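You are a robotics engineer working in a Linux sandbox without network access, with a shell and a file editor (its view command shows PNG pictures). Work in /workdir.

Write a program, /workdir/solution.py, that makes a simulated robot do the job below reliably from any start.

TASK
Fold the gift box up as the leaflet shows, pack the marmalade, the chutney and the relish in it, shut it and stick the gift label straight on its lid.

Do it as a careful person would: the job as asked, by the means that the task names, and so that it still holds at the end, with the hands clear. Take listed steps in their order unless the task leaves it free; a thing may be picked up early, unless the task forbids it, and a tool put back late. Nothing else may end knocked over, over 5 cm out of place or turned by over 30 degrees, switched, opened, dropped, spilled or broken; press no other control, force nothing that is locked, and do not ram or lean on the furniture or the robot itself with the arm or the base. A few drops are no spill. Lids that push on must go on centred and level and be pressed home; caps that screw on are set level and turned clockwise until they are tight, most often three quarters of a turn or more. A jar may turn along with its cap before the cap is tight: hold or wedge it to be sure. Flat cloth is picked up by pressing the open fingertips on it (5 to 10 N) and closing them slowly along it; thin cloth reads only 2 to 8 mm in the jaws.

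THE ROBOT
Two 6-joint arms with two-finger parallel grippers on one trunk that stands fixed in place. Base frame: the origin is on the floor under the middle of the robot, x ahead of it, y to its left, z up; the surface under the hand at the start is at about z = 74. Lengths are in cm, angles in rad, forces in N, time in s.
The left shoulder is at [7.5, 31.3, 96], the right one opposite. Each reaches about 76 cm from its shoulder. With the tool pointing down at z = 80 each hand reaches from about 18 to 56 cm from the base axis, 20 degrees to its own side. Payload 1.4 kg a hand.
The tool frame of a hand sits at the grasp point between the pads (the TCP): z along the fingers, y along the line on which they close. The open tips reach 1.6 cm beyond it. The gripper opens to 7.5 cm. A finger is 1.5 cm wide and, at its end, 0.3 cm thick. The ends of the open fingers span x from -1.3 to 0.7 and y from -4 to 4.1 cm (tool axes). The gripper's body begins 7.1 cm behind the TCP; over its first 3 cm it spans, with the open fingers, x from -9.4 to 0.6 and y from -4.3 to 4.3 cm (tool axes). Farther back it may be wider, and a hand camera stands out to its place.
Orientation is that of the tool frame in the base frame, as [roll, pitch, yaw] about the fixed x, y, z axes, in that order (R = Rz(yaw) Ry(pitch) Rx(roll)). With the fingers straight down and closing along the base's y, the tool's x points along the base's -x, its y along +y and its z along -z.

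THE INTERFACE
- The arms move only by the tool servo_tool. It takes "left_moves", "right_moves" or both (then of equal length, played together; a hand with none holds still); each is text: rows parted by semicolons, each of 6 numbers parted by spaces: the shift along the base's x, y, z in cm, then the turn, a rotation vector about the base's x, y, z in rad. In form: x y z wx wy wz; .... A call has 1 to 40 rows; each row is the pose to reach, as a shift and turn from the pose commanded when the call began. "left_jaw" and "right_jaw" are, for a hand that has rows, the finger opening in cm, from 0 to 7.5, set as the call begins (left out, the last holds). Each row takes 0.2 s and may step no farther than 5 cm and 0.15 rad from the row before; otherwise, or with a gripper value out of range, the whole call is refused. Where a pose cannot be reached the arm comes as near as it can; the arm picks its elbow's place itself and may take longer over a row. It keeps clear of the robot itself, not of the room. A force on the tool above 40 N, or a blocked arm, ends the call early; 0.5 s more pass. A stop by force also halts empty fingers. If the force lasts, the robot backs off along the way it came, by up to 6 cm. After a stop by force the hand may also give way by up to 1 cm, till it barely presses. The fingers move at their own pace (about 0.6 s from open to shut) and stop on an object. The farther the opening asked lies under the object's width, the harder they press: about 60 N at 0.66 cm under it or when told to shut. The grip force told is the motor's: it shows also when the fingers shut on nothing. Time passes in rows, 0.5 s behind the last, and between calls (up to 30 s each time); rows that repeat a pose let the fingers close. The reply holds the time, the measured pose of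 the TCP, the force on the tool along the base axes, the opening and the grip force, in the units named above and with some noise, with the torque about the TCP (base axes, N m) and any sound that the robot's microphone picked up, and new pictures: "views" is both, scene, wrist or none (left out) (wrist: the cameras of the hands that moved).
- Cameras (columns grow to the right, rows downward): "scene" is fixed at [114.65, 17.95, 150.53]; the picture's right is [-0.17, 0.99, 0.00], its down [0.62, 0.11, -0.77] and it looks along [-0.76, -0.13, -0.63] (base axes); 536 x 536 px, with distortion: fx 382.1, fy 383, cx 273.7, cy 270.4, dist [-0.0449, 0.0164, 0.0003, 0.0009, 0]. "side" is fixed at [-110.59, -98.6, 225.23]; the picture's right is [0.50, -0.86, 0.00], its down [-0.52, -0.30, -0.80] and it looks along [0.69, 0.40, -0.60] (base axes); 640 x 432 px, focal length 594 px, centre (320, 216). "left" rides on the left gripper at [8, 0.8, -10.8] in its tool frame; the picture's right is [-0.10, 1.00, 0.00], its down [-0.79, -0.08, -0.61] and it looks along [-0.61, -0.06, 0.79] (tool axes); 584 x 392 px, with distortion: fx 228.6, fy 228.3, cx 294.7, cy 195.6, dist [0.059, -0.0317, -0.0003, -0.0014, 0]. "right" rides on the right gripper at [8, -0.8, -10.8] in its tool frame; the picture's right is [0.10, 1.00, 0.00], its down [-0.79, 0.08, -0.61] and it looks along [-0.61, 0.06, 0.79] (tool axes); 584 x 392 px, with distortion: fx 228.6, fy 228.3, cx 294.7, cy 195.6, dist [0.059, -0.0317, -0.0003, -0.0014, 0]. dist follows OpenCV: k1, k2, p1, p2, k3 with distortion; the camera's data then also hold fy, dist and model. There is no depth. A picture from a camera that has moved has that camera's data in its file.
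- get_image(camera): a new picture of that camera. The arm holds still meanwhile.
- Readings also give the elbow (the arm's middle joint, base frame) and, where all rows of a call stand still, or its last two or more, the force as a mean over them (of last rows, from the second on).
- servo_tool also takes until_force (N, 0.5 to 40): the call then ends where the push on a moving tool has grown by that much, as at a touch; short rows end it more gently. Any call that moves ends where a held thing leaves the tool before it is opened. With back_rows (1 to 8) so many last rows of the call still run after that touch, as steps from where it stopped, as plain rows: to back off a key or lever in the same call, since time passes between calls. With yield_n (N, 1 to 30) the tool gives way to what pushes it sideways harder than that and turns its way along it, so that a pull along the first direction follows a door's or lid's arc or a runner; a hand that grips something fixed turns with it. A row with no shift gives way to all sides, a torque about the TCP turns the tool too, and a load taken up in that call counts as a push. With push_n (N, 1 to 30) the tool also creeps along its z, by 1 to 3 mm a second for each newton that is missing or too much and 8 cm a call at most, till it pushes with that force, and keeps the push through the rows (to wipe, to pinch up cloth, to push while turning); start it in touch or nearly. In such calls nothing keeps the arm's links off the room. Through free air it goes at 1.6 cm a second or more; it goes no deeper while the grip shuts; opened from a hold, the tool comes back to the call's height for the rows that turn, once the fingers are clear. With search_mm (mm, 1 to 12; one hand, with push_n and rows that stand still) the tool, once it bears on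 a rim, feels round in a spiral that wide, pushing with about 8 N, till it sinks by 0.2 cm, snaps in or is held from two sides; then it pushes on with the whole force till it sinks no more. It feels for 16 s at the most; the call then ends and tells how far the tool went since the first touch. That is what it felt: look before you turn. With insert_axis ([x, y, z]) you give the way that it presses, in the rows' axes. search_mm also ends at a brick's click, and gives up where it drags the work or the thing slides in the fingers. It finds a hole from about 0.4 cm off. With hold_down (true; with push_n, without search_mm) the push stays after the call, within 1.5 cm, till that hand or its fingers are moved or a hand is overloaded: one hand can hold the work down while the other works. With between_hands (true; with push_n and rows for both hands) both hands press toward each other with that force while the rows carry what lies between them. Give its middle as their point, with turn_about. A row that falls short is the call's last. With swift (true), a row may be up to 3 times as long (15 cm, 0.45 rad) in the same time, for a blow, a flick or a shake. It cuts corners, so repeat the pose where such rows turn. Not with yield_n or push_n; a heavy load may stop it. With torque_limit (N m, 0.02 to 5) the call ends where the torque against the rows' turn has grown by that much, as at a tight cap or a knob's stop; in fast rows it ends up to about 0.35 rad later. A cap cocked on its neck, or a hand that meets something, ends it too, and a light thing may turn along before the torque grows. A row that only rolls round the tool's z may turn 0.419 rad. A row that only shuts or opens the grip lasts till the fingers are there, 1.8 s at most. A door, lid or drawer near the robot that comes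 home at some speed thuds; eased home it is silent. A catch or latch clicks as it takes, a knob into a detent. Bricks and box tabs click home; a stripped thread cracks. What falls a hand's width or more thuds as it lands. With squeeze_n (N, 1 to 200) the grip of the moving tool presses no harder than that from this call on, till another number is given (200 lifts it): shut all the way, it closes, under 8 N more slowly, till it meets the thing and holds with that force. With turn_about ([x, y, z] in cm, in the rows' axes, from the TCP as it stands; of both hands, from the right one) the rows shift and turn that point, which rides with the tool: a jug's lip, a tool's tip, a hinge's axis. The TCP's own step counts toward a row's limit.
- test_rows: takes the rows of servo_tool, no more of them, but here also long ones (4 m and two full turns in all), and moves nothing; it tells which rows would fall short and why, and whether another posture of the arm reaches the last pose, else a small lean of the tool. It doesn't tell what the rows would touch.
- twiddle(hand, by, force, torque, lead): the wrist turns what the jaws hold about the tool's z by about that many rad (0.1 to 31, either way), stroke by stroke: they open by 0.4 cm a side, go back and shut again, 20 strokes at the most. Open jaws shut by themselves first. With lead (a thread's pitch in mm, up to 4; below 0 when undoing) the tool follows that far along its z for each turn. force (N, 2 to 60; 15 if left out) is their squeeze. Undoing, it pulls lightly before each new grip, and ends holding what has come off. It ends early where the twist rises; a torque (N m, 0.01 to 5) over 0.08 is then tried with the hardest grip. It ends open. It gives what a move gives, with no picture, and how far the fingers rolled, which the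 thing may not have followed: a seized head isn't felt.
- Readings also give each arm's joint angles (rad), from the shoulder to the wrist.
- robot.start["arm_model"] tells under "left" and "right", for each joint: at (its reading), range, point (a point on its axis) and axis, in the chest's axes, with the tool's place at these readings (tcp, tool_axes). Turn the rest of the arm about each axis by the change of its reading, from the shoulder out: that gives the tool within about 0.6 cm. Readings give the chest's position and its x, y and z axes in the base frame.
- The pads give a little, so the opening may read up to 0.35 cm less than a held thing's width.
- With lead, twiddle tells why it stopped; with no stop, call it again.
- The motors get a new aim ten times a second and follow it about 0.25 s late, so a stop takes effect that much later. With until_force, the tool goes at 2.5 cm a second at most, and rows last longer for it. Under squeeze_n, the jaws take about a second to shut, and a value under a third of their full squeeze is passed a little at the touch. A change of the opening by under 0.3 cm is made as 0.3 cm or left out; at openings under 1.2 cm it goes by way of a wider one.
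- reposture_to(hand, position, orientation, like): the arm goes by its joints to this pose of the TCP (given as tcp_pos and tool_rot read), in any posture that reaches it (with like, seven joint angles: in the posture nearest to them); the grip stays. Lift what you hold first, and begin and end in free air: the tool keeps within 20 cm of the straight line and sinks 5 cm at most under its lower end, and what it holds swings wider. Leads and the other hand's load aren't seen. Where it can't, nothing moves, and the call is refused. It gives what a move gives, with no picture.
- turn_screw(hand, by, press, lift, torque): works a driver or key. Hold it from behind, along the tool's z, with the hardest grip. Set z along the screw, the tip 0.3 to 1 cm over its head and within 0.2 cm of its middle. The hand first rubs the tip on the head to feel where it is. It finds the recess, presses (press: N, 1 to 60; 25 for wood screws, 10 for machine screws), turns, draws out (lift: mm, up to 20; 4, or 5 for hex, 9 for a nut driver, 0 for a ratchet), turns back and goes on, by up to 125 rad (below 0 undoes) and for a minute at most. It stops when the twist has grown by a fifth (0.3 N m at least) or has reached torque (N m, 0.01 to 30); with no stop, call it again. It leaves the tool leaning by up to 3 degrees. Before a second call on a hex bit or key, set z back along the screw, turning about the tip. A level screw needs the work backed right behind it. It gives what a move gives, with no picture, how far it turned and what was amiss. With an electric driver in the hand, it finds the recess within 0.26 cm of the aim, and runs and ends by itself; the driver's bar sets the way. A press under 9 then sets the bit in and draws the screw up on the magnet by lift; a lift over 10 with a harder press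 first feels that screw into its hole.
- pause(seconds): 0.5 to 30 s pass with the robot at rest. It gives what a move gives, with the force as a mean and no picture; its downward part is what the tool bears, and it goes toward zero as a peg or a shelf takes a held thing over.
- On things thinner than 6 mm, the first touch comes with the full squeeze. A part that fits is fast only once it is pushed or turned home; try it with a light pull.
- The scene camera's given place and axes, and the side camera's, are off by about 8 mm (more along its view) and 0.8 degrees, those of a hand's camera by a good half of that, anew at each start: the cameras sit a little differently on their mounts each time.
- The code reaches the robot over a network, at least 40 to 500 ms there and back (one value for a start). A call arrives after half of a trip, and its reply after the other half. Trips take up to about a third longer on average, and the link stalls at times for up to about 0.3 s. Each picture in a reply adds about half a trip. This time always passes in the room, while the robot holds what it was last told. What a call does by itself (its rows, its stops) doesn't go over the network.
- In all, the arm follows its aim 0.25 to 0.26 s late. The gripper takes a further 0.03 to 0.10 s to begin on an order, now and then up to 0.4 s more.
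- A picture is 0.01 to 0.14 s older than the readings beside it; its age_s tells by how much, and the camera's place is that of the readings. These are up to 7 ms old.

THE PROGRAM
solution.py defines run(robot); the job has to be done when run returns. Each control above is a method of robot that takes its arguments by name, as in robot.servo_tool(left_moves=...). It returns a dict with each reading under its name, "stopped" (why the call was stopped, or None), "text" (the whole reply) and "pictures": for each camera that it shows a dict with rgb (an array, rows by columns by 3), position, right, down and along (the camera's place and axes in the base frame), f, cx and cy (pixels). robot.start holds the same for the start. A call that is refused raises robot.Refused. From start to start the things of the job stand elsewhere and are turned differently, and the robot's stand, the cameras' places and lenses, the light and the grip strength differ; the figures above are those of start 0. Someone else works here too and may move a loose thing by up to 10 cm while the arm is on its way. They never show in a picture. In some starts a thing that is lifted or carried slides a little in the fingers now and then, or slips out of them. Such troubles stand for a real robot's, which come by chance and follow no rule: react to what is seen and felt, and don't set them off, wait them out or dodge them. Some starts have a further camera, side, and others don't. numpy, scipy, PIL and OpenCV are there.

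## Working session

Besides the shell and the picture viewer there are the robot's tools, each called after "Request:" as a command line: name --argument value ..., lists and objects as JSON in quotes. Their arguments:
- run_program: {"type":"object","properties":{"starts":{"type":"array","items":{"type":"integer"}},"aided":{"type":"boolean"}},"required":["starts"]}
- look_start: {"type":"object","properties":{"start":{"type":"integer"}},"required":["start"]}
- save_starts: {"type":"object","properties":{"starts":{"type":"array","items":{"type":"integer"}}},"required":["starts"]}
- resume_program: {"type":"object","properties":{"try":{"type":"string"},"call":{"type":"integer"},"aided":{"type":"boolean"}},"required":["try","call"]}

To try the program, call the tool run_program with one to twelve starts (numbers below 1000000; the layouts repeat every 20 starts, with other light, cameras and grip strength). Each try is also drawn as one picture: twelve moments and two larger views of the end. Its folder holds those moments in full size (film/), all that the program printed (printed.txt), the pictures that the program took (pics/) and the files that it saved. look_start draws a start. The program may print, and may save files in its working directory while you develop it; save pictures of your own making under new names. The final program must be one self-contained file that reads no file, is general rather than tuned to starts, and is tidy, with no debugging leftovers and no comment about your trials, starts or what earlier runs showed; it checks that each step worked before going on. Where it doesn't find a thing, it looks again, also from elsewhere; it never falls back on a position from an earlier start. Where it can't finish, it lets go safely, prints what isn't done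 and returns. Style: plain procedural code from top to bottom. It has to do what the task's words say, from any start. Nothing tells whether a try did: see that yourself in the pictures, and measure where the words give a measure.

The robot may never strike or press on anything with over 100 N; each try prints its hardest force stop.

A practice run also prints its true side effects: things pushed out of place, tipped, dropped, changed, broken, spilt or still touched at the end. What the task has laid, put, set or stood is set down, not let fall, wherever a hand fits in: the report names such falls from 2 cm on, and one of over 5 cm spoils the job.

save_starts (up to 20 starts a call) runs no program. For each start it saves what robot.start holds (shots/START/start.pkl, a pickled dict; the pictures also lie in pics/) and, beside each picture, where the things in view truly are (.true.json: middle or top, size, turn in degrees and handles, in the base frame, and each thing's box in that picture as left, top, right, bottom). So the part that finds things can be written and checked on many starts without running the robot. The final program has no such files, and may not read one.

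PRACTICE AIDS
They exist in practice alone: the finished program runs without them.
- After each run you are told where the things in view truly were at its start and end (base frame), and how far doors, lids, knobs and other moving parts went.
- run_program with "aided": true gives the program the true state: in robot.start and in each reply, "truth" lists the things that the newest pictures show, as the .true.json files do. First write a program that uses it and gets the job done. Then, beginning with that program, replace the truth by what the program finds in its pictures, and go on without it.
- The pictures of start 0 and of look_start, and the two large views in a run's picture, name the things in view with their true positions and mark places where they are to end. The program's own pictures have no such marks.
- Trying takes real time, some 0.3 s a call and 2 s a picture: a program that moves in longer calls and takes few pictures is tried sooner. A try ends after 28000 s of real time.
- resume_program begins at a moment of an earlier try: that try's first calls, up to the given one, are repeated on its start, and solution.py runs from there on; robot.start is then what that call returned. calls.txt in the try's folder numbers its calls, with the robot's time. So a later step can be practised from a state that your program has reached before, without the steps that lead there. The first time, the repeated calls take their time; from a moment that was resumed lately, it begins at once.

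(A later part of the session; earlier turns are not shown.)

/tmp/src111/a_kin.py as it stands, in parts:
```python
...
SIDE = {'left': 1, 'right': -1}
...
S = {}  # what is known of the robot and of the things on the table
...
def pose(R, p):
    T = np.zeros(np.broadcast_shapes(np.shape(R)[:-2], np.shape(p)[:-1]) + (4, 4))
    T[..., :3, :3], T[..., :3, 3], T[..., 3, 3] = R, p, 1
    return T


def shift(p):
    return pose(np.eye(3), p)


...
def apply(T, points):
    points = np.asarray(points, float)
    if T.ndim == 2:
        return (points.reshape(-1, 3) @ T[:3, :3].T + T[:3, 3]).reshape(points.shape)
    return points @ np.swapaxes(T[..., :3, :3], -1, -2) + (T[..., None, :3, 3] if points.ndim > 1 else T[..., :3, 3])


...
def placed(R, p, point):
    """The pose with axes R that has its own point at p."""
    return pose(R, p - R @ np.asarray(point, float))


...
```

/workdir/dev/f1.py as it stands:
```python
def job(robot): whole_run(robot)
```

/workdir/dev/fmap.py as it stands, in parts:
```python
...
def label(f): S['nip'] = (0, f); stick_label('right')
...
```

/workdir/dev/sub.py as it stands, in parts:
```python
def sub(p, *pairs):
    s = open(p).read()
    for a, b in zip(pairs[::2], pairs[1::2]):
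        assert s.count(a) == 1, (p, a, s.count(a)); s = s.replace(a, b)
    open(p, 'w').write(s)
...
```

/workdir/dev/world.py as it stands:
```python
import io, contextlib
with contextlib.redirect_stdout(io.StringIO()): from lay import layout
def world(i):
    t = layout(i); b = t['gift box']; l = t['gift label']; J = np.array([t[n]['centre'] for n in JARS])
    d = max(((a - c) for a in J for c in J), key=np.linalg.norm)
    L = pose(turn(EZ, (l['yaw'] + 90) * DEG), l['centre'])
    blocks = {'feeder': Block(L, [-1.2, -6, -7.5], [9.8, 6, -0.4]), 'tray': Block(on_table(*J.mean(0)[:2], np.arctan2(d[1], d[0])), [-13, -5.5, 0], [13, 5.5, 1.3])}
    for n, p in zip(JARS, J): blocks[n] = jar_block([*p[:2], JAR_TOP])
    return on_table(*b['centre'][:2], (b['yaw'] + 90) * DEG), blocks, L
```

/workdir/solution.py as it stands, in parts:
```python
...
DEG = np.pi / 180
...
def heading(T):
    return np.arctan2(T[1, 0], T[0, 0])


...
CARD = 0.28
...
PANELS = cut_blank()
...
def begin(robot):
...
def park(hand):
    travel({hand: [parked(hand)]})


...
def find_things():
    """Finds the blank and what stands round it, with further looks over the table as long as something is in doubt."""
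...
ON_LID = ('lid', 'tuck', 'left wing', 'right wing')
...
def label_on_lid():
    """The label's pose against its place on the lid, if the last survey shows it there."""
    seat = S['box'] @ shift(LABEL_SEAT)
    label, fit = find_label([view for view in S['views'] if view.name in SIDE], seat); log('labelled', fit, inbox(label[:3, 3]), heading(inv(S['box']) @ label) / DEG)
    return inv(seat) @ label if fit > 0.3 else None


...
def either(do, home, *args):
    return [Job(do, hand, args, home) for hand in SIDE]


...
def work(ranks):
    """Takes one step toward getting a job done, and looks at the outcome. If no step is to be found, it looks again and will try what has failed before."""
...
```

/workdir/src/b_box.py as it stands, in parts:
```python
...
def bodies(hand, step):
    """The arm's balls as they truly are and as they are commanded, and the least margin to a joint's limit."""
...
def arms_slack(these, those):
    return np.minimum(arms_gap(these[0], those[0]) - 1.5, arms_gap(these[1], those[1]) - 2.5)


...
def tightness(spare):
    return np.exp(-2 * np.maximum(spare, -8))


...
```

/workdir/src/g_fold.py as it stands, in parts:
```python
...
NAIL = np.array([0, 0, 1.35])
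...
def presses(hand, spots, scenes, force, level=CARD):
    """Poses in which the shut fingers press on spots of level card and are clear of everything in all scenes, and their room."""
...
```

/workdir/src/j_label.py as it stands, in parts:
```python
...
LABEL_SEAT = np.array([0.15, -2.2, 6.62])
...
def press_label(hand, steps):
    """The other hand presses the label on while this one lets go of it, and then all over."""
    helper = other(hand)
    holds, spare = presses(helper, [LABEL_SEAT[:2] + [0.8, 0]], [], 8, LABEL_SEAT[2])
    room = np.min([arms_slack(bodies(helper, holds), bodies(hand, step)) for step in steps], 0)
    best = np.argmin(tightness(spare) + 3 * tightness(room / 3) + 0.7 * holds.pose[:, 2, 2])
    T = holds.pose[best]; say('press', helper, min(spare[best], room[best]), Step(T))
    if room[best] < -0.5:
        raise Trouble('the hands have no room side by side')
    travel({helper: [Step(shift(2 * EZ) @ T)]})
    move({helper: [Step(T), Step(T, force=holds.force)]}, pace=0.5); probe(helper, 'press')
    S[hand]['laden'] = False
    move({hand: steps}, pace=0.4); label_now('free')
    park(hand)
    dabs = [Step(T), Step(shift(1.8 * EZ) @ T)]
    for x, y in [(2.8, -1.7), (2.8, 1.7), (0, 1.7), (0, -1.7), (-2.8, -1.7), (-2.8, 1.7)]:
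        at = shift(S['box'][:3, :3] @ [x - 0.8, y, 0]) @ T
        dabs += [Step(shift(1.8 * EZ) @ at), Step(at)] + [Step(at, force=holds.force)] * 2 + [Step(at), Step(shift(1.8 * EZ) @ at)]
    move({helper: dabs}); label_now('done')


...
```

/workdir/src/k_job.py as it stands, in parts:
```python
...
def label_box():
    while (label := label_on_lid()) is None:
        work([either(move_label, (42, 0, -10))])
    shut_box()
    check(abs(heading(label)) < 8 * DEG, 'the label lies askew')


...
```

```bash
cd /workdir && cat src/h_pack.py src/i_shut.py; cat dev/h.py dev/o.py dev/map.py
```

```text
# ---------------------------------------------------------------- packing

IN_JAR = np.array([-0.2, 0, 0.5])


def jar_plan(hand, name, lean, spot=None):
    """Steps that reach down over a jar where it stands, or else on a spot of the box's floor, and their cost."""
    block = S['blocks'].pop(name)
    top = apply(S['box'], [*spot, CARD + JAR_HEIGHT]) if spot else block.pose[:3, 3]
    wide, rise = (5.2 + 0.5 * (spot is None), 7) if in_box(top) else (7.5, 4)
    plans = [[Step(placed(R, top + height * EZ, IN_JAR), wide) for height in (rise, 0.5, -1.3)] for R in turn(EZ, np.arange(0, 360, 10) * DEG) @ turn(EY, -lean * DEG) @ DOWN]
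    rolls = ik(hand, np.array([where(hand)] + [steps[0].pose for steps in plans]))[0][:, 5]
    try:
        return best_plans(hand, plans, 0.004 * lean + 0.02 * abs(rolls[1:] - rolls[0]), 'move a jar')[0]
    finally:
        S['blocks'][name] = block


def holds_jar(hand):
    return abs(opening(hand) - 2 * JAR_RADIUS + 0.2) < 0.4


def set_jar_down(hand, steps):
    move({hand: [step._replace(jaw=0) for step in steps[1:]] + [Step(steps[-1].pose, 0, -2.5 * EZ)]}, pace=0.7); probe(hand, 'put')
    S[hand]['laden'] = False
    check(holds_jar(hand), 'the jar has slipped from the hand')
    move({hand: [Step(steps[-1].pose)]}, rest=0)
    set_jaw(hand, steps[-1].jaw, 1)
    move({hand: steps[1::-1]}, rest=0)


def pack_jar(hand, name, spot):
    """Takes a jar and stands it on a spot of the box's floor; if it can't get there, it is put back. The hand leans alike at both ends of the way."""
    if S['robot']:
        seek_jar(hand, name)
    OFF.append(1)  # dbg
    lean = cheapest((0, 12, 24, 32, 38, 45), partial(jar_plan, hand, name), partial(jar_plan, hand, name, spot=spot))
    OFF.pop()  # dbg
    take = jar_plan(hand, name, lean)[0]
    travel({hand: take})
    S['blocks'][name] = jar_block(ZERO)
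    try:
        move({hand: take[1:]})
        set_jaw(hand, 0, 1, squeeze_n=200); probe(hand, 'jar')
        check(holds_jar(hand), 'the %s is not in the hand' % name)
        S[hand]['laden'] = True
        move({hand: [Step(shift(6 * EZ) @ take[-1].pose)]}, rest=0)
        for _ in range(3):
            put = jar_plan(hand, name, lean, spot)[0]
            carry(hand, put, ZERO)
            if box_unmoved([hand]):
                break
            survey([other(hand)])
        set_jar_down(hand, put)
    finally:
        if S[hand]['laden'] and holds_jar(hand):
            carry(hand, take, ZERO)
            set_jar_down(hand, take)
        note_jar(name, apply(where(hand), IN_JAR)[:2])


# ---------------------------------------------------------------- shutting the lid

ON_LID = ('lid', 'tuck', 'left wing', 'right wing')
BEHIND = [(6.7, y) for y in (0, 2, 4, 6)]


def side_grip(hand, stance, depth, jaw, folds):
    """The step in which the fingers reach over the crease of the lid's wing."""
    place, lean, flip = stance
    frame = crease(hand + ' wing', folds)
    return Step(placed(across(frame, -90, lean, flip), apply(frame, [-depth, place, 0]), TIP), jaw, ZERO, TIP, folds, ON_LID)


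def side_stances(hand):
    return [(-SIDE[hand] * place, SIDE[hand] * lean, flip) for place in (6.2, 7.2) for lean in range(-56, 57, 8) for flip in (1, -1)]


def take_lid(hand):
    """Reaches past a flat wing, sets the lid upright and grips it; gives the step to let go."""
    def plan(stance, depth):
        return [side_grip(hand, stance, reach, 5.5, {'lid': angle}) for reach, angle in [(-7, S['folds']['lid']), (depth, S['folds']['lid']), (depth, 0), (-7, 0)]]
    choices = [(stance, depth) for stance in side_stances(hand) for depth in (1.3, 1.8, 2.4) if abs(stance[1]) < 25 * depth]
    steps = best_plans(hand, [plan(*choice) for choice in choices], [0.008 * abs(stance[1]) - 0.2 * depth for stance, depth in choices], 'take the lid')[0][0]
    approach({hand: steps})
    move({hand: steps[1:3]})
    set_jaw(hand, 0, 1, squeeze_n=40); probe(hand, 'lid')
    S['folds']['lid'] = 0
    check(opening(hand) > 0.08, 'the lid is not in the hand')
    return steps[3]


def against_grip(hand, steps, **options):
    """Takes a hand through steps while the other one, if it grips the lid, takes up its push."""
    grip = S[other(hand)]['goal']
    move({hand: steps, other(hand): [grip._replace(force=-step.force * busy(other(hand)), point=apply(inv(grip.pose) @ step.pose, step.point)) for step in steps]}, **options)


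def clamp_wing(hand):
    """One finger takes a wing round its crease till it and the lid lie between the fingers, which press them together; gives the step to let go."""
    name, jaw, radius = hand + ' wing', 6.5, 4
    frame, rest = crease(name), S['folds'][name]

    def plan(place, lean, flip):
        nail = NAIL + flip * (jaw / 2 + 0.15) * EY

        def step(angle, gap=0, out=0):
            force = frame[:3, :3] @ folded(angle) @ EZ * resistance(name, angle) / radius
            return Step(placed(across(frame, -90, lean, flip), apply(frame, folded(angle) @ [radius + out, place, -0.4 - gap]), nail), jaw, force, nail, {name: angle}, () if gap else ON_LID)
        return ([step(rest, 2.5, 3 * (rest < 60)), step(rest, 2)] + [step(angle) for angle in np.linspace(rest, 128, 8)]
                + [side_grip(hand, (place, lean, flip), depth, wide, {name: 175}) for depth, wide in [(2.5, jaw), (-3, 4.5)]])
    choices = side_stances(hand)
    steps = best_plans(hand, [plan(*stance) for stance in choices], [0.004 * abs(stance[1]) for stance in choices], 'fold its wing')[0][0]
    approach({hand: steps})
    against_grip(hand, steps[1:-1], pace=0.5)
    set_jaw(hand, 0, 1, squeeze_n=25); probe(hand, 'clamp')
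    check(opening(hand) > 0.4, 'the wing is not folded onto the lid')
    S['folds'][name] = 175
    return steps[-1]


def leave_lid(hand, step):
    set_jaw(hand, step.jaw, 1, squeeze_n=200)
    move({hand: [step]}, rest=0)
    S['folds'][hand + ' wing'] = min(S['folds'][hand + ' wing'], 102)


def crease_flaps(hand):
    """Creases the wings so sharply that they go into the box by themselves, and the flap so that it will still press on the front wall. One hand always holds the lid."""
    helper, flat = other(hand), S['folds'][hand + ' wing'] < 15
    away = (take_lid if flat else clamp_wing)(hand)
    if flat or S['folds'][helper + ' wing'] < 90:
        helper_away = clamp_wing(helper)
        if flat:
            leave_lid(hand, away)
            away = clamp_wing(hand)
        leave_lid(helper, helper_away)
    if S['folds']['tuck'] < 48:
        push_held(helper, 'tuck', 120, [(27.3, place * SIDE[helper]) for place in (-1, 2, 5)], against_grip)
    leave_lid(hand, away)


def shut_lid(hand):
    """One fingertip bends the flap in while the other bears on the lid; so they lead the flap in behind the front wall, and the second one presses the lid home. The other hand stands behind the box."""
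    lid, tuck, radius = S['folds']['lid'], S['folds']['tuck'], 3.6

    def plan(place, lean, flip, reach, early):
        span = -reach * EX - folded(115) @ [radius, 0, -CARD / 2] - CARD / 2 * EZ
        jaw, slant = np.linalg.norm(span), 140 + np.arctan2(span[2], span[0]) / DEG

        def on_flap(angle, bend, tilt, extra=0, gap=0):
            frame, point = crease('tuck', {'lid': angle}), pad_end(lean, flip, -jaw / 2)
            push = (resistance('tuck', bend) / radius + extra) * folded(bend) @ EZ
            push[2] = resistance('lid', angle) / 11
            tip = apply(frame, folded(bend) @ [radius, place, -CARD / 2 - gap])
            return Step(placed(across(frame, tilt - 90 - angle, lean, flip), tip, point), jaw, frame[:3, :3] @ push, point, {'lid': angle, 'tuck': bend}, () if gap else ON_LID)

        def on_lid(angle, wide, tilt, down, gap=0):
            frame, point = crease('tuck', {'lid': angle}), pad_end(lean, flip, wide / 2)
            tip = apply(frame, [-reach, place, -CARD / 2 - gap])
            return Step(placed(across(frame, tilt - 90 - angle, lean, flip), tip, point), wide, -down * EZ, point, {'lid': angle, 'tuck': 100}, ON_LID + ('front',))
        ready = max(lid, 48)
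        return ([on_flap(lid, tuck, slant - early, gap=2.5)] + [on_flap(*part) for part in np.linspace([lid, tuck, slant - early], [max(lid, 42), max(tuck, 85), slant], 5)]
                + [on_flap(angle, bend, slant + (angle - 50) / 2, extra) for angle, bend, extra in [(ready, 115, 0), (ready, 115, 2.5), (max(lid, 57), 115, 2.5), (65, 114, 2), (71, 107, 0)]]
                + [on_lid(73, jaw + 1.3, slant + 5, 2), on_lid(76, 7.2, 12, 3), on_lid(91, 7.2, 8, 4), on_lid(91, 7.2, 8, 8), on_lid(91, 7.2, 8, 0, 3)])
    choices = [(*stance, reach, early) for stance in stances((-2, 0, 2), 39) for reach in (3, 4.4) for early in (0, 20)]
    steps = best_plans(hand, [plan(*choice) for choice in choices], [0.01 * abs(choice[1] + 26 * SIDE[hand]) for choice in choices], 'shut the lid')[0][0]
    approach({hand: steps})
    move({hand: steps[1:6]}, pace=0.7, rest=0); show(hand)
    S['folds'].update(steps[5].folds)
    hold_for(hand, [(steps[5:], 0)], BEHIND, 0, 4.3)
    move({hand: steps[6:8]}, pace=0.5); show(hand)
    move({hand: steps[8:11]}, pace=0.5, rest=0); show(hand)
    play(hand, steps[11:-1], pace=0.5); show(hand)
    move({hand: steps[-1:]}, rest=0)
    S['folds'].update(lid=91, tuck=90)


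def press_lid(hand):
    start, forth, _ = push_plan(hand, 'lid', 91, lambda _: ((21.5, 0), {}))
    approach({hand: [start] + forth})
    move({hand: forth + [forth[-1]._replace(force=-8 * EZ)]}, pace=0.5); show(hand)
    S['folds'].update(lid=91, tuck=90)


"""offline helpers for the new code base: exec(open('dev/o.py').read())"""
import sys, json, glob, pickle
sys.path.insert(0, '/workdir/dev')
from mont import mont
from PIL import Image
import solution as s
from solution import *
def start(i): return pickle.load(open(f'/workdir/shots/{i}/start.pkl', 'rb'))
def read_pose(r, h): return pose(Rotation.from_euler('xyz', r[h + '_tool_rot']).as_matrix(), r[h + '_tcp_pos'])
def file_view(f):
    p = json.load(open(f[:-3] + 'json')); p['rgb'] = np.array(Image.open(f).convert('RGB')); name = f[:-4].split('_')[-1]
    if name in SIDE:
        st = start(0); C = camera_pose(p); C[:3, :3] = rotvec(logrot(C[:3, :3]))
        S['reply'][name + '_joint angles'] = np.insert(ik(name, C @ inv(inv(read_pose(st, name)) @ camera_pose(st['pictures'][name])))[0], 2, 0)
    else: S.setdefault('cameras', {}).setdefault(name, camera_pose(p))
    return view_of(name, p)
def wire(im, v, pts, k=1, col=(0, 255, 0)):
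    pts = np.r_[pts, pts[:1]]
    for a, b in zip(pts, pts[1:]):
        uv = project(v, np.linspace(a, b, 12)); uv = uv[uv[:, 0] > -900] * k - .5
        if len(uv) > 1: cv2.polylines(im, [np.round(uv * 16).astype(np.int32)], False, col, 1, cv2.LINE_AA, 4)
def overlay(v, k=1, changes=None):
    im = cv2.resize(v.rgb, None, fx=k, fy=k, interpolation=cv2.INTER_CUBIC)
    for n, T in panel_frames(changes).items(): wire(im, v, apply(T, np.c_[PANELS[n].corners, [CARD] * len(PANELS[n].corners)]), k)
    return im
def records(run):
    f = open(f'/workdir/runs/{run}/views.pkl', 'rb'); out = []
    while True:
        try: r = pickle.load(f)
        except EOFError: return out
        v = r['view']; r['view'] = View(cv2.imdecode(v[0], 1), *v[1:5], cv2.imdecode(v[5], 0).astype(np.float32)); out.append(r)
class Still:
    Refused = KeyError
    def __init__(self, st): self.start = st
    def reposture_to(self, **kw): return self.start
def start_views(i):
    st = start(i); begin(Still(st)); return [view_of(*it) for it in st['pictures'].items()]
def calibrated(i):
    """run 098's views with the poses of the present calibration"""
    start_views(i); R = records(f'098_start{i}'); S['box'] = R[0]['box']; ss = {h: [] for h in SIDE}; last = {h: motor_angles(h) for h in SIDE}; out = []
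    for r in R:
        h = r['view'].name
        if h in SIDE:
            q = r['q'][h]; S[h]['swung'] = np.sign(q[0] - last[h][0]); last[h] = q; r['t'] = q + unread(h, q); g = not r['tag'] and sight_blank(r['view'])
            if g: ss[h].append((r['t'], *g))
    solve_arms(ss)
    for r in R:
        v = r['view']; h = v.name
        out.append((r['tag'], tuple(v._replace(pose=fk(h, r['t'] + S[h]['offset']) @ S[h]['mount'] if h in SIDE else S['box'] @ sight_blank(v)[0]))))
    return out
def surveys(run):
    """groups of records taken together"""
    out = []
    for r in records(run):
        if r['tag'] in ('<listcomp>', 'survey'):
            if out and out[-1][-1]['call'] == r['call'] - 1: out[-1].append(r)
            else: out.append([r])
    return out
def around(v, box, im=None, k=1, size=(440, 330), half=27):
    im = v.rgb if im is None else im; c = project(v, apply(box, [5, 0, 3])) * k; d = np.linalg.norm(v.pose[:3, 3] - box[:3, 3]); sc = size[0] / (2 * half * v.lens[0, 0] / d * k)
    if v.name in SIDE: return cv2.resize(im, size, interpolation=cv2.INTER_AREA)
    return cv2.warpAffine(im, np.array([[sc, 0, size[0] / 2 - sc * c[0]], [0, sc, size[1] / 2 - sc * c[1]]]), size, flags=cv2.INTER_CUBIC)
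# python3 dev/map.py state 'job expr' [free]: which purpose fails where
import sys; sys.path.insert(0, '/workdir')
exec(open('dev/o.py').read())
load_state(None, sys.argv[1]); codes = {}
if len(sys.argv) > 3:
    for k in S['blocks']:
        if k not in JARS or not packed(k): S['blocks'][k] = S['blocks'][k]._replace(pose=shift([200, 0, 0]))
job = eval('lambda: ' + sys.argv[2]); ys = range(-18, 19, 6); yaws = (-24, -12, 0, 12, 24, 36)
print('  ', *['yaw%-4d' % a for a in yaws], ' y', *ys)
for x in eval(os.environ.get('XS', '30, 34, 38, 42, 46')):
    row = ''
    for a in yaws:
        for y in ys:
            T = on_table(x, y, a * DEG)
            row += '#' if box_room(T[None])[0] < .5 else '.' if rehearse(0.1, partial(note_box, T), survey, job) else codes.setdefault(S['why'], chr(97 + len(codes)))
        row += ' '
    print(x, row)
print(*['%s=%s;' % (v, k.replace('hand has no room to ', '')[4:]) for k, v in codes.items()])
```

```bash
cd /workdir && cat src/f_track.py
```

```text
# ---------------------------------------------------------------- following the card
# A state of the card: x, y, the base's turn and each further panel's fold, in degrees.

NAMES = list(PANELS)
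STATE = ['x', 'y'] + NAMES


def card_marks():
    """Points on the edges and points within the panels: the panel's number, the place, the way out of the panel and the number of the crease that it lies on, if any."""
    edges, faces = [], []
    for k, (name, panel) in enumerate(PANELS.items()):
        points, normals = edge_samples(panel.corners, 0.9, 1, 0.4)
        kin = [j for j, near in enumerate(PANELS) if near == panel.parent or PANELS[near].parent == name]
        creases = np.max([max(j, k) * (outside(PANELS[NAMES[j]].corners, points + 0.2 * normals) < 0) for j in kin], 0)
        edges += [(k, *points[n], CARD / 2, *normals[n], 0, j) for n, j in enumerate(creases) if n % 2 or not j]
        faces += [(k, *point, CARD / 2, 0, 0, 0, 0) for depth in (0.7, 2.5) for point in (points - depth * normals)[creases == 0][::2] if outside(panel.corners, point) < -0.6]
    return np.array(edges), np.array(faces)


EDGE_MARKS, FACE_MARKS = card_marks()


def edge_marks(states):
    """The marks on cut edges and on creases that are folded."""
    folds = np.abs(states[:, 2 + EDGE_MARKS[:, 7].astype(int)]).max(0)
    return EDGE_MARKS[(EDGE_MARKS[:, 7] == 0) | (folds > 45)]


def card_cues(view):
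    """For each pixel, how much it is card, and how plain an edge of the card is there, as a tensor over the edge's direction."""
    rgb, red = hues(view)
    card = likeness(view, 'card')
    shades = np.dstack([np.clip(red, 0.2, 0.6) / 0.02, np.log(rgb[..., 0] + 25) / 0.05])
    dx, dy = (cv2.Sobel(shades, -1, 1 - k, k) / 8 for k in (0, 1))
    tensor = np.dstack([(dx * dx).sum(2), 2 * (dx * dy).sum(2), (dy * dy).sum(2)])
    tensor *= ((cv2.dilate(card, np.ones((5, 5))) > 0) / (tensor[..., 0] + tensor[..., 2] + 2))[..., None]
    return np.dstack([card, tensor - [0.2, 0, 0.2]]).astype(np.float32) * view.clear[..., None]


def state_frames(states):
    frames = {'base': pose(turn(EZ, states[:, 2] * DEG), states[:, :3] * [1, 1, 0] + TABLE * EZ)}
    for name, angles in zip(NAMES[1:], states.T[3:]):
        panel = PANELS[name]
        frames[name] = frames[panel.parent] @ placed(turn([panel.out[1], -panel.out[0], 0], angles * DEG), panel.hinge, panel.hinge)
    return np.stack(list(frames.values()), 1)


def place_marks(frames, marks, eye):
    """Where the marks lie on the faces that are turned to an eye, the ways out of the panels and the faces' normals."""
    own = frames[:, marks[:, 0].astype(int), :3]
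    points, out = (np.einsum('kpij,pj->kpi', own[..., :3], part) for part in (marks[:, 1:4], marks[:, 4:7]))
    facing = own[..., 2] * np.sign(((eye - points - own[..., 3]) * own[..., 2]).sum(2, keepdims=True))
    return points + own[..., 3] + facing * CARD / 2, out, facing


def across_edges(view, points, out, facing):
    """The marks' pixels, and the ways in the picture that lead straight out over their edges."""
    pixels = project(view, points)
    along = project(view, points + 0.1 * np.cross(facing, out)) - pixels
    return pixels, along[..., ::-1] * [-1, 1] / np.sqrt((along ** 2).sum(-1, keepdims=True) + 0.003)


def in_sight(frames, marks, points, out, eye):
    """Which marks an eye sees as edges, and which of them lie on the outline of the whole card."""
    seen, outermost = np.ones((2, *points.shape[:2]), bool)
    for panel, back in zip(PANELS.values(), np.linalg.inv(frames).swapaxes(0, 1)):
        far, near = apply(back, points + 0.25 * out), apply(back, eye[None])
        above, eye_above = far[..., 2:] - CARD / 2, near[..., 2:] - CARD / 2
        passing = outside(panel.corners, far + (near - far) * above / (above - eye_above + 1e-9)) > 0
        seen &= passing | (above * np.sign(eye_above) > -0.1)[..., 0]
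        outermost &= passing
    return outermost | seen & (marks[:, 7] == 0), outermost


def agreement(sights, states, panels=NAMES, edges=True, alike=False):
    """How well each of the states puts some panels where the pictures show card and edges of card."""
    frames, numbers = state_frames(states), [NAMES.index(name) for name in panels]
    on_edges, on_faces = (marks[np.isin(marks[:, 0], numbers)] for marks in (edge_marks(states), FACE_MARKS))
    total, own = np.zeros(len(states)), slice(1 if alike else None)
    for view, cues in sights:
        eye = view.pose[:3, 3]
        points, _, facing = place_marks(frames, on_faces, eye)
        pixels, breadth = project(view, points), np.minimum(2 * (facing * unit(eye - points)).sum(2), 0.5)
        total += (breadth * np.minimum(sample(cues, pixels)[..., 0], not edges) * in_picture(view, pixels) + np.minimum(points[..., 2] - TABLE - 0.2, 0)).sum(1)
        if edges:
            marks = place_marks(frames, on_edges, eye)
            pixels, ways = across_edges(view, *marks)
            plain = (sample(cues, pixels)[..., 1:] * ways[..., [0, 0, 1]] * ways[..., [0, 1, 1]]).sum(2)
            total += (plain * in_picture(view, pixels) * in_sight(frames[own], on_edges, marks[0][own], marks[1][own], eye)[0]).sum(1)
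    return total


def varied(state, names, changes):
    states = np.tile(state, (len(changes) + 1, 1))
    states[1:, [STATE.index(name) for name in names]] += changes
    return states


def seek_pose(sights, state, sizes, reach=1, **options):
    for size in sizes:
        states = varied(state, STATE[:3], size * np.mgrid[(slice(-reach, reach + 1),) * 3].reshape(3, -1).T * [1, 1, 2.5])
        state = states[agreement(sights, states, alike=True, **options).argmax()]
    return state


def seek_folds(sights, state, expected, guesses):
    for name in filter(lambda name: 'top' not in name and not fast(name), NAMES[1:]):
        flaps = [flap for flap in NAMES if PANELS[flap].parent == name and not PANELS[flap].out @ PANELS[name].out]
        creases, angles = [name], np.arange(-60, 181 if 'inner' in name else 140, 20 / panel_length(name))[:, None]
        if 'inner' in name:
            creases, angles = [name, PANELS[name].parent], angles * [1, 0] + np.interp(angles, [45, 180], [0, 90]) * [-1, 1]
        states = varied(state, creases, angles - [state[STATE.index(crease)] for crease in creases])
        strange = np.abs(states - np.clip(states, *np.sort(guesses, 0)[[0, -1]]))
        doubt = 0.5 * np.log1p(((states - expected) / 10) ** 2) + np.clip(0.2 * strange - 3, 0, 10)
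        state = states[np.argmax(agreement(sights, states, [name] + flaps) - doubt[:, 3:].sum(1))]
    return state


def edge_offsets(view, pixels, ways, reach):
    """How far out from each pixel the card's red ends, and how plainly, up to 1."""
    steps = np.arange(-2 * reach, 2 * reach + 0.1, 0.5)
    red = np.clip(sample(hues(view)[1], pixels[:, None] + steps[:, None] * ways[:, None]), 0.1, 0.55)
    middles = steps[1:-1]
    falls = np.maximum(red[:, :-2] - red[:, 2:], 0)
    peaks = middles[(falls * np.exp(-0.5 * (middles / reach) ** 2)).argmax(1)]
    falls = (falls * (np.abs(middles - peaks[:, None]) < 1.2)) ** 2 + 1e-9
    return falls @ middles / falls.sum(1), np.clip(np.sqrt(falls.max(1)) / 0.04 - 1, 0, 1) * in_picture(view, pixels) * sample(view.clear, pixels[None])[0]


def refine_card(views, state, guess, reaches=(3, 2.5, 2, 1.5, 1.5)):
    """Fits a state and the cameras' poses closely to the card's edges; gives it, the share of the edges in sight that were found, and those poses."""
    first, count, tweaks = np.where(np.abs(guess - state) < 15, guess, state), len(state), np.zeros((len(views), 6))
    doubts = np.ravel([[0.12] * 3 + [0.25 * DEG] * 3 if view.name in SIDE else [0.12] * 3 + [0.03 * DEG] * 3 for view in views])
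    edges = edge_marks(state[None])
    for reach in reaches:
        frames, rows, misses, shares = state_frames(varied(state, STATE, 0.02 * np.eye(count))), [], [], []
        for k, view in enumerate(views):
            view = view._replace(pose=nudge(view.pose, tweaks[k]))
            marks = place_marks(frames, edges, view.pose[:3, 3])
            pixels, ways = across_edges(view, *marks)
            slopes = np.zeros((count + tweaks.size, len(edges), 2))
            slopes[:count] = (pixels[1:] - pixels[0]) / 0.02
            slopes[count + 6 * k:][:6] = [(project(view._replace(pose=nudge(view.pose, step)), marks[0][0]) - pixels[0]) / 1e-4 for step in 1e-4 * np.eye(6)]
            (seen,), (outermost,) = in_sight(frames[:1], edges, marks[0][:1], marks[1][:1], view.pose[:3, 3]) & (np.ptp(marks[2], axis=0).max(1) < 0.5)
            offsets, plain = edge_offsets(view, pixels[0], ways[0], reach)
            weights = seen * plain / (1 + (3 * offsets / reach) ** 2)
            rows.append(((slopes * ways[0]).sum(2) * np.sqrt(weights)).T)
            misses.append(offsets * np.sqrt(weights))
            shares.append([weights @ outermost, (outermost * in_picture(view, pixels[0]) * sample(view.clear, pixels[:1])[0]).sum() + 1])
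        flat = (np.abs(state) < 3) & (np.arange(count) > 2) & ((reach < 2) | (np.abs(guess) < 3))
        spreads = np.r_[np.where(flat | list(map(fast, STATE)), 0.5, 15), doubts]
        wanted = np.r_[first * ~flat - state, -tweaks.ravel()]
        change = np.linalg.lstsq(np.concatenate(rows + [np.diag(1 / spreads)]), np.concatenate(misses + [wanted / spreads]), rcond=None)[0]
        state, tweaks = state + change[:count], tweaks + change[count:].reshape(-1, 6)
    return state, np.divide(*np.sum(shares, 0)), [nudge(view.pose, tweak) for view, tweak in zip(views, tweaks)]


def fit_card(views, guesses):
    """The state of the card that the views show, sought from each guess in turn till one fits well, and how well it fits."""
    cues = list(map(card_cues, views))
    rough, coarse = ([(view, cv2.GaussianBlur(cue, (0, 0), blur)) for view, cue in zip(views, cues)] for blur in (4, 1.6))
    found = []
    for moved in (0.6, 3, 0):
        for guess in guesses:
            state = seek_pose(rough, seek_pose(rough, guess, [3], 4, edges=False), [1.5, 1.5, 0.7], edges=False) if moved > 1 else guess
            state = seek_folds(coarse, seek_pose(coarse, state, [0.6] * bool(moved), 2), guess, guesses)
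            found.append(refine_card(views, seek_folds(coarse, seek_pose(coarse, state, [0.5, 0.25]), guess, guesses), guess)[:2])
            if found[-1][1] > 0.55:
                return found[-1]
    return max(found, key=lambda one: one[1])


def card_state():
    return np.array([*S['box'][:2, 3], heading(S['box']) / DEG] + [S['folds'][name] for name in NAMES[1:]], float)


def note_box(T):
    """The jars in the box go along with it."""
    for name in filter(packed, JARS):
        S['blocks'][name] = jar_block(apply(T @ inv(S['box']), S['blocks'][name].pose[:3, 3]))
    S['box'] = T


def track(views, least):
    """Takes the box's pose and its folds from the views, if they fit at least so well."""
    state, fit = fit_card(views, [card_state(), S['seen']])
    tracked(state, fit)
    if fit > least:
        note_box(on_table(*state[:3] * [1, 1, DEG]))
        S['folds'].update(zip(NAMES[1:], state[3:]))
        S['folds'].update(dict.fromkeys([*filter(fast, NAMES), *(side + ' outer' for side in filter(locked, SIDE)), *['lid', 'tuck'] * shut()], 90))
        S.update(seen=card_state(), views=views, most={name: max(S['most'][name], S['folds'][name]) for name in NAMES})
    return fit > least


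def turn_cameras(hands, points, offset):
    """Takes hands to places near an offset from the box, mirrored for the right hand, from which their cameras see some points."""
    for hand in hands:
        let_go(hand)
    steps, goals = {}, {hand: S[hand]['goal'] for hand in hands}
    for hand in hands:
        steps[hand] = viewpoint(hand, points, S['box'][:3, 3] + np.multiply(offset, [1, SIDE[hand], 1]))
        set_goal(hand, steps[hand])
    for hand in hands:
        set_goal(hand, goals[hand])
    travel({hand: [steps[hand]] for hand in hands})


def survey(hands=tuple(SIDE)):
    """Looks how the box stands and how far each crease is folded, from other places too if need be. A hand that holds the box leaves it last."""
    if not S['robot']:
        return travel({hand: [parked(hand)] for hand in hands})
    rims = place_marks(state_frames(card_state()[None]), EDGE_MARKS[EDGE_MARKS[:, 7] == 0][::4], ZERO)[0][0]
    for *offset, least in [(-6, 19, 30, 0.37), (4, 14, 34, 0.34), (-10, 26, 36, 0.3), (0, 24, 28, 0.26)]:
        last = [hand for hand in hands if S[hand]['holding']] or list(filter(busy, hands))
        try:
            for some in filter(None, [[hand for hand in hands if hand not in last], last]):
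                turn_cameras(some, rims, offset)
        except Trouble as trouble:
            note('TROUBLE in survey %s' % trouble)
            for hand in last:
                let_go(hand)
            continue
        for hand in hands:
            anchor(hand)
        if track([look(name) for name in [*hands, *S['cameras']]], least):
            return
    raise Trouble('the box is not to be made out')


def box_unmoved(hands):
    """Tells from a glance whether the box is where it is thought to be; if so, the hands make up for the little that they are off until they travel again."""
    if not S['robot']:
        return True
    views = [look(name) for name in [*hands, *S['cameras']][:3]]
    state, fit, cameras = refine_card(views, card_state(), card_state(), (6, 4, 3, 2, 1.5))
    errors = [S['box'] @ inv(on_table(*state[:3] * [1, 1, DEG])) @ camera @ inv(view.pose) for view, camera in zip(views, cameras)]
    slips = {hand: (error @ where(hand) - where(hand))[:3, 3] * [1, 1, 0] for hand, error in zip(hands, errors)}
    log('glance %.2f' % fit, *[slip[:2] for slip in slips.values()])
    if fit < 0.22 or np.abs(list(slips.values())).max() > 1:
        return False
    for hand in hands:
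        S[hand]['base'] = shift(0.85 * slips[hand]) @ S[hand]['base']
    return True


def approach(plans):
    travel(plans)
    check(box_unmoved(plans), 'the box has been moved')
```

```bash
cd /workdir && cat > /tmp/e.py <<'EOF'
exec(open('dev/sub.py').read())
sub('src/j_label.py', """    holds, spare = presses(helper, [LABEL_SEAT[:2] + [0.8, 0]], [], 8, LABEL_SEAT[2])
    room = np.min([arms_slack(bodies(helper, holds), bodies(hand, step)) for step in steps], 0)
    best = np.argmin(tightness(spare) + 3 * tightness(room / 3) + 0.7 * holds.pose[:, 2, 2])
""", """    holds, spare = presses(helper, LABEL_SEAT[:2] + [[0.8, 0], [2.2, 1.2 * SIDE[helper]]], [], 8, LABEL_SEAT[2])
    room = np.min([arms_slack(bodies(helper, holds), bodies(hand, step)) for step in steps], 0)
    astray = np.linalg.norm(apply(holds.pose, NAIL) - apply(S['box'], LABEL_SEAT), axis=1)
    best = np.argmin(tightness(spare) + 3 * tightness(room / 3) + 0.7 * holds.pose[:, 2, 2] + 0.3 * astray)
""", """        at = shift(S['box'][:3, :3] @ [x - 0.8, y, 0]) @ T
""", """        at = placed(T[:3, :3], apply(S['box'], LABEL_SEAT + [x, y, 0.3]), NAIL)
""")
sub('src/k_job.py', "(42, 0, -10)", "(42, 0, -18)")
EOF
python3 /tmp/e.py && ./mk dev/f1.py && export OMP_NUM_THREADS=1 && (XS="38,44" timeout 280 python3 dev/map.py 111_start21/c667 "move_label('right')" > /tmp/m1 2>&1 & timeout 280 python3 dev/dry.py 0 > /tmp/m2 2>&1; wait; cat /tmp/m1; cut -c1-600 /tmp/m2)
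```

```text
   yaw-24  yaw-12  yaw0    yaw12   yaw24   yaw36    y -18 -12 -6 0 6 12 18
38 aa..### a...### ....### ....### ....### ....### 
44 aaaaa## aaaaa## a....## a....## .....## .....## 
a=hands have no room side by side;
0 OK 27s p.l;p.r;p.l;raise_b.l; [40 -3 8] n0;p.l;sweep_o.l;e.l;e.l;e.r;e.r;raise_s.l;close_s.l;raise_s.r;close_s.r;j.l;j.l;j.l;crease_.l;shut_li.l;_label r
```

```bash
cd /workdir && cat > dev/f3.py <<'EOF'
def job(robot):
    global ON_LID, LIMIT
    LIMIT = 420
    begin(robot); find_things()
    LABEL_SEAT[:] = [3, -2.2, CARD + 0.02]; ON_LID = tuple(PANELS)
    while (label := label_on_lid()) is None:
        work([either(move_label, (42, 0, -18))])
    print('label', label[:2, 3], heading(label) / DEG)
    for hand in SIDE: park(hand)
EOF
./mk dev/f3.py; export OMP_NUM_THREADS=1; mkdir -p /tmp/dry && cp solution.py /tmp/dry/ && (nohup python3 dev/dry.py 1 2 3 4 5 6 7 8 9 10 11 12 13 14 15 16 17 18 19 > /tmp/dryall 2>&1 &) ; sleep 5
```

```text
(no output)
```

Request:
run_program --starts '[0,1,2,3,5,6,8,9,12,15,16,18]' --aided true

```text
start 0: the program ran to its end; ended at 158 s after 85 calls; force stops 0; side effects: none; picture: runs/112_start0/film.png
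truly, at the start (base frame, cm): gift box middle [30.9, -8.1, 74.1], turned -78.0 degrees; marmalade middle [43.5, 37.0, 76.7], turned -167.0 degrees; gift box inside top [31.3, -8.0, 74.3], turned -78.0 degrees; chutney middle [46.7, 29.4, 76.7], turned -158.0 degrees; relish middle [49.8, 21.9, 76.7], turned -149.0 degrees; gift label middle [39.3, -45.5, 81.5], turned -129.0 degrees; gift box front wall middle [22.3, -10.0, 74.1], turned to 0.0 degrees (shut 90.0, open 0.0); gift box right front ear middle [25.0, -21.7, 74.1], turned to -0.0 degrees (shut 90.0, open 0.0); gift box left front ear middle [19.8, 1.8, 74.1], turned to -0.0 degrees (shut 90.0, open 0.0); gift box right outer wall middle [33.8, -20.9, 74.1], turned to -0.0 degrees (shut 90.0, open 0.0); gift box left outer wall middle [28.1, 4.7, 74.1], turned to -0.0 degrees (shut 90.0, open 0.0); gift box back wall middle [39.7, -6.1, 74.1], turned to -0.0 degrees (shut 90.0, open 0.0); gift box right wall top middle [34.5, -24.4, 74.1], turned to 0.0 degrees (shut 90.0, open 0.0); gift box left wall top middle [27.4, 8.2, 74.1], turned to 0.0 degrees (shut 90.0, open 0.0); gift box right back ear middle [42.1, -17.9, 74.1], turned to 0.0 degrees (shut 90.0, open 0.0); gift box left back ear middle [36.9, 5.5, 74.1], turned to 0.0 degrees (shut 90.0, open 0.0)
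truly, at the end (base frame, cm): gift box middle [35.8, -9.5, 74.2], turned -67.0 degrees; marmalade middle [43.5, 37.0, 76.7], turned -167.0 degrees; gift box inside top [36.2, -9.3, 74.3], turned -67.0 degrees; chutney middle [46.7, 29.4, 76.7], turned -158.0 degrees; relish middle [49.8, 21.9, 76.7], turned -149.0 degrees; gift label middle [40.0, -10.4, 74.3], turned -68.0 degrees; label feeder middle [42.4, -48.1, 77.7], turned -129.0 degrees; gift box right front ear middle [32.6, -24.0, 74.2], turned to 0.0 degrees (shut 90.0, open 0.0); gift box right inner wall middle [43.9, -28.0, 74.2], turned to -0.0 degrees (shut 90.0, open 0.0); gift box right wall top middle [42.5, -24.8, 74.2], turned to 0.1 degrees (shut 90.0, open 0.0); jar tray middle [46.7, 29.4, 74.6], turned -158.0 degrees; gift box right outer wall middle [41.0, -21.5, 74.2], turned to 0.0 degrees (shut 90.0, open 0.0); gift box front wall middle [27.7, -13.0, 74.2], turned to 0.0 degrees (shut 90.0, open 0.0); gift box right back ear middle [48.6, -17.0, 74.2], turned to 0.0 degrees (shut 90.0, open 0.0); gift box left inner wall middle [27.8, 9.1, 74.2], turned to -0.0 degrees (shut 90.0, open 0.0); gift box left wall top middle [29.2, 5.8, 74.2], turned to 0.1 degrees (shut 90.0, open 0.0)
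truly, parts that move: gift box front wall turns from 90 (shut) to 0 (open) degrees: 0 at the start, 0 to 0 on the way, 0 at the end; gift box right front ear turns from 90 (shut) to 0 (open) degrees: -0 at the start, -0 to -0 on the way, 0 at the end; gift box left front ear turns from 90 (shut) to 0 (open) degrees: -0 at the start, -0 to -0 on the way, 0 at the end; gift box right outer wall turns from 90 (shut) to 0 (open) degrees: -0 at the start, -0 to -0 on the way, 0 at the end; gift box left outer wall turns from 90 (shut) to 0 (open) degrees: -0 at the start, -0 to -0 on the way, 0 at the end; gift box back wall turns from 90 (shut) to 0 (open) degrees: -0 at the start, -0 to -0 on the way, -0 at the end; gift box right wall top turns from 90 (shut) to 0 (open) degrees: 0 at the start, 0 to 0.1 on the way, 0.1 at the end; gift box left wall top turns from 90 (shut) to 0 (open) degrees: 0 at the start, 0 to 0.1 on the way, 0.1 at the end
label [ 0.39 -0.22] -1.4999999999999967
real 467 cpu 13 jobs 2

start 1: the program ran to its end; ended at 150 s after 70 calls; force stops 0; side effects: none; picture: runs/112_start1/film.png
truly, at the start (base frame, cm): gift box middle [32.5, -15.8, 74.1], turned -75.0 degrees; marmalade middle [46.8, 33.6, 76.7], turned 122.0 degrees; gift box inside top [32.9, -15.7, 74.3], turned -75.0 degrees; chutney middle [40.6, 28.2, 76.7], turned 131.0 degrees; relish middle [34.5, 22.8, 76.7], turned 140.0 degrees; gift label middle [42.4, -45.7, 81.5], turned -121.0 degrees; gift box left inner wall middle [27.4, 3.8, 74.1], turned to 0.0 degrees (shut 90.0, open 0.0); gift box left wall top middle [28.3, 0.4, 74.1], turned to 0.0 degrees (shut 90.0, open 0.0); gift box left outer wall middle [29.2, -3.1, 74.1], turned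 to -0.0 degrees (shut 90.0, open 0.0); gift box left back ear middle [38.0, -1.9, 74.1], turned to 0.0 degrees (shut 90.0, open 0.0); gift box left front ear middle [21.0, -6.4, 74.1], turned to -0.0 degrees (shut 90.0, open 0.0); jar tray middle [40.6, 28.2, 74.6], turned 131.0 degrees; gift box front wall middle [24.0, -18.0, 74.1], turned to 0.0 degrees (shut 90.0, open 0.0); gift box left lid wing middle [46.8, -0.6, 74.1], turned to 0.0 degrees (shut 90.0, open 0.0); gift box back wall middle [41.2, -13.5, 74.1], turned to -0.0 degrees (shut 90.0, open 0.0); gift box right front ear middle [27.1, -29.6, 74.1], turned to -0.0 degrees (shut 90.0, open 0.0)
truly, at the end (base frame, cm): gift box middle [32.5, -15.7, 74.1], turned -75.0 degrees; marmalade middle [46.8, 33.6, 76.7], turned 122.0 degrees; gift box inside top [32.8, -15.6, 74.3], turned -75.0 degrees; chutney middle [40.6, 28.2, 76.7], turned 131.0 degrees; relish middle [34.5, 22.8, 76.7], turned 140.0 degrees; gift label middle [35.9, -16.9, 74.3], turned -78.0 degrees; gift box right inner wall middle [37.6, -35.3, 74.2], turned to -0.0 degrees (shut 90.0, open 0.0); gift box right front ear middle [27.0, -29.6, 74.2], turned to 0.0 degrees (shut 90.0, open 0.0); gift box right wall top middle [36.7, -31.9, 74.2], turned to -0.0 degrees (shut 90.0, open 0.0); gift box right outer wall middle [35.8, -28.4, 74.2], turned to 0.0 degrees (shut 90.0, open 0.0); label feeder middle [45.9, -47.8, 77.7], turned -121.0 degrees; jar tray middle [40.6, 28.2, 74.6], turned 131.0 degrees; gift box right back ear middle [44.0, -25.1, 74.2], turned to 0.0 degrees (shut 90.0, open 0.0); gift box front wall middle [23.9, -18.0, 74.2], turned to 0.0 degrees (shut 90.0, open 0.0); gift box back wall middle [41.1, -13.5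, 74.1], turned to 0.0 degrees (shut 90.0, open 0.0); gift box right lid wing middle [52.4, -22.0, 74.2], turned to 0.0 degrees (shut 90.0, open 0.0)
truly, parts that move: gift box left inner wall turns from 90 (shut) to 0 (open) degrees: 0 at the start, 0 to 0 on the way, -0 at the end; gift box left wall top turns from 90 (shut) to 0 (open) degrees: 0 at the start, 0 to 0 on the way, -0 at the end; gift box left outer wall turns from 90 (shut) to 0 (open) degrees: -0 at the start, -0 to 0.2 on the way, 0.2 at the end; gift box left back ear turns from 90 (shut) to 0 (open) degrees: 0 at the start, 0 to 0.2 on the way, 0.2 at the end; gift box left front ear turns from 90 (shut) to 0 (open) degrees: -0 at the start, -0 to 0.2 on the way, 0.2 at the end; gift box front wall turns from 90 (shut) to 0 (open) degrees: 0 at the start, 0 to 0 on the way, 0 at the end; gift box left lid wing turns from 90 (shut) to 0 (open) degrees: 0 at the start, 0 to 0.2 on the way, 0.2 at the end; gift box back wall turns from 90 (shut) to 0 (open) degrees: -0 at the start, -0 to -0 on the way, 0 at the end
label [0.13 0.28] -3.000000000000002
real 397 cpu 9 jobs 1

start 2: the program ran to its end; ended at 189 s after 125 calls; force stops 0; side effects: jam label is still touched; picture: runs/112_start2/film.png
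truly, at the start (base frame, cm): gift box middle [25.9, -12.7, 74.1], turned -66.0 degrees; marmalade middle [29.7, 15.3, 76.7], turned -39.0 degrees; gift box inside top [26.3, -12.6, 74.3], turned -66.0 degrees; chutney middle [33.9, 22.4, 76.7], turned -30.0 degrees; relish middle [38.0, 29.5, 76.7], turned -21.0 degrees; gift label middle [35.0, -54.4, 81.5], turned -122.0 degrees; gift box right back ear middle [38.8, -20.2, 74.1], turned to 0.0 degrees (shut 90.0, open 0.0); gift box left lid wing middle [37.6, 4.6, 74.1], turned to 0.0 degrees (shut 90.0, open 0.0); gift box left back ear middle [29.1, 1.8, 74.1], turned to 0.0 degrees (shut 90.0, open 0.0); gift box back wall middle [34.1, -9.1, 74.1], turned to -0.0 degrees (shut 90.0, open 0.0); gift box right outer wall middle [31.2, -24.7, 74.1], turned to -0.0 degrees (shut 90.0, open 0.0); gift box right wall top middle [32.7, -28.0, 74.1], turned to 0.0 degrees (shut 90.0, open 0.0); gift box right lid wing middle [46.6, -15.8, 74.1], turned to 0.0 degrees (shut 90.0, open 0.0); gift box lid middle [42.1, -5.6, 74.1], turned to -0.0 degrees (shut 90.0, open 0.0); jar tray middle [33.9, 22.4, 74.6], turned -30.0 degrees; gift box left wall top middle [19.2, 2.5, 74.1], turned to 0.0 degrees (shut 90.0, open 0.0)
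truly, at the end (base frame, cm): gift box middle [31.5, -18.3, 74.2], turned -44.0 degrees; marmalade middle [29.7, 15.3, 76.7], turned -39.0 degrees; gift box inside top [31.8, -18.0, 74.3], turned -44.0 degrees; chutney middle [33.9, 22.4, 76.7], turned -30.0 degrees; relish middle [38.0, 29.5, 76.7], turned -21.0 degrees; gift label middle [27.2, -34.1, 88.6], turned -103.0 degrees; gift box right front ear middle [34.0, -32.9, 74.2], turned to 0.0 degrees (shut 90.0, open 0.0); gift box left back ear middle [29.0, -3.7, 74.2], turned to 0.0 degrees (shut 90.0, open 0.0); gift box front wall middle [25.3, -24.7, 74.2], turned to 0.0 degrees (shut 90.0, open 0.0); gift box left outer wall middle [22.1, -9.2, 74.2], turned to 0.0 degrees (shut 90.0, open 0.0); gift box left wall top middle [19.5, -6.7, 74.2], turned to -0.0 degrees (shut 90.0, open 0.0); gift box left lid wing middle [35.8, 2.1, 74.1], turned to 0.0 degrees (shut 90.0, open 0.0); gift box left inner wall middle [17.0, -4.2, 74.2], turned to -0.0 degrees (shut 90.0, open 0.0); gift box back wall middle [37.7, -11.9, 74.2], turned to -0.0 degrees (shut 90.0, open 0.0); gift box right outer wall middle [40.9, -27.4, 74.2], turned to -0.0 degrees (shut 90.0, open 0.0); gift box right wall top middle [43.5, -29.9, 74.2], turned to 0.3 degrees (shut 90.0, open 0.0)
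truly, parts that move: gift box right back ear turns from 90 (shut) to 0 (open) degrees: 0 at the start, 0 to 0 on the way, 0 at the end; gift box left lid wing turns from 90 (shut) to 0 (open) degrees: 0 at the start, 0 to 0 on the way, 0 at the end; gift box left back ear turns from 90 (shut) to 0 (open) degrees: 0 at the start, 0 to 0 on the way, 0 at the end; gift box back wall turns from 90 (shut) to 0 (open) degrees: -0 at the start, -0 to -0 on the way, -0 at the end; gift box right outer wall turns from 90 (shut) to 0 (open) degrees: -0 at the start, -0 to -0 on the way, -0 at the end; gift box right wall top turns from 90 (shut) to 0 (open) degrees: 0 at the start, 0 to 0.3 on the way, 0.3 at the end; gift box right lid wing turns from 90 (shut) to 0 (open) degrees: 0 at the start, 0 to 0 on the way, 0 at the end; gift box lid turns from 90 (shut) to 0 (open) degrees: -0 at the start, -0 to -0 on the way, -0 at the end
GAVE UP  ['move_label r ', 'TROUBLE the label is not to be found']
real 602 cpu 22 jobs 9

start 3: the program ran to its end; ended at 221 s after 128 calls; force stops 0; side effects: none; picture: runs/112_start3/film.png
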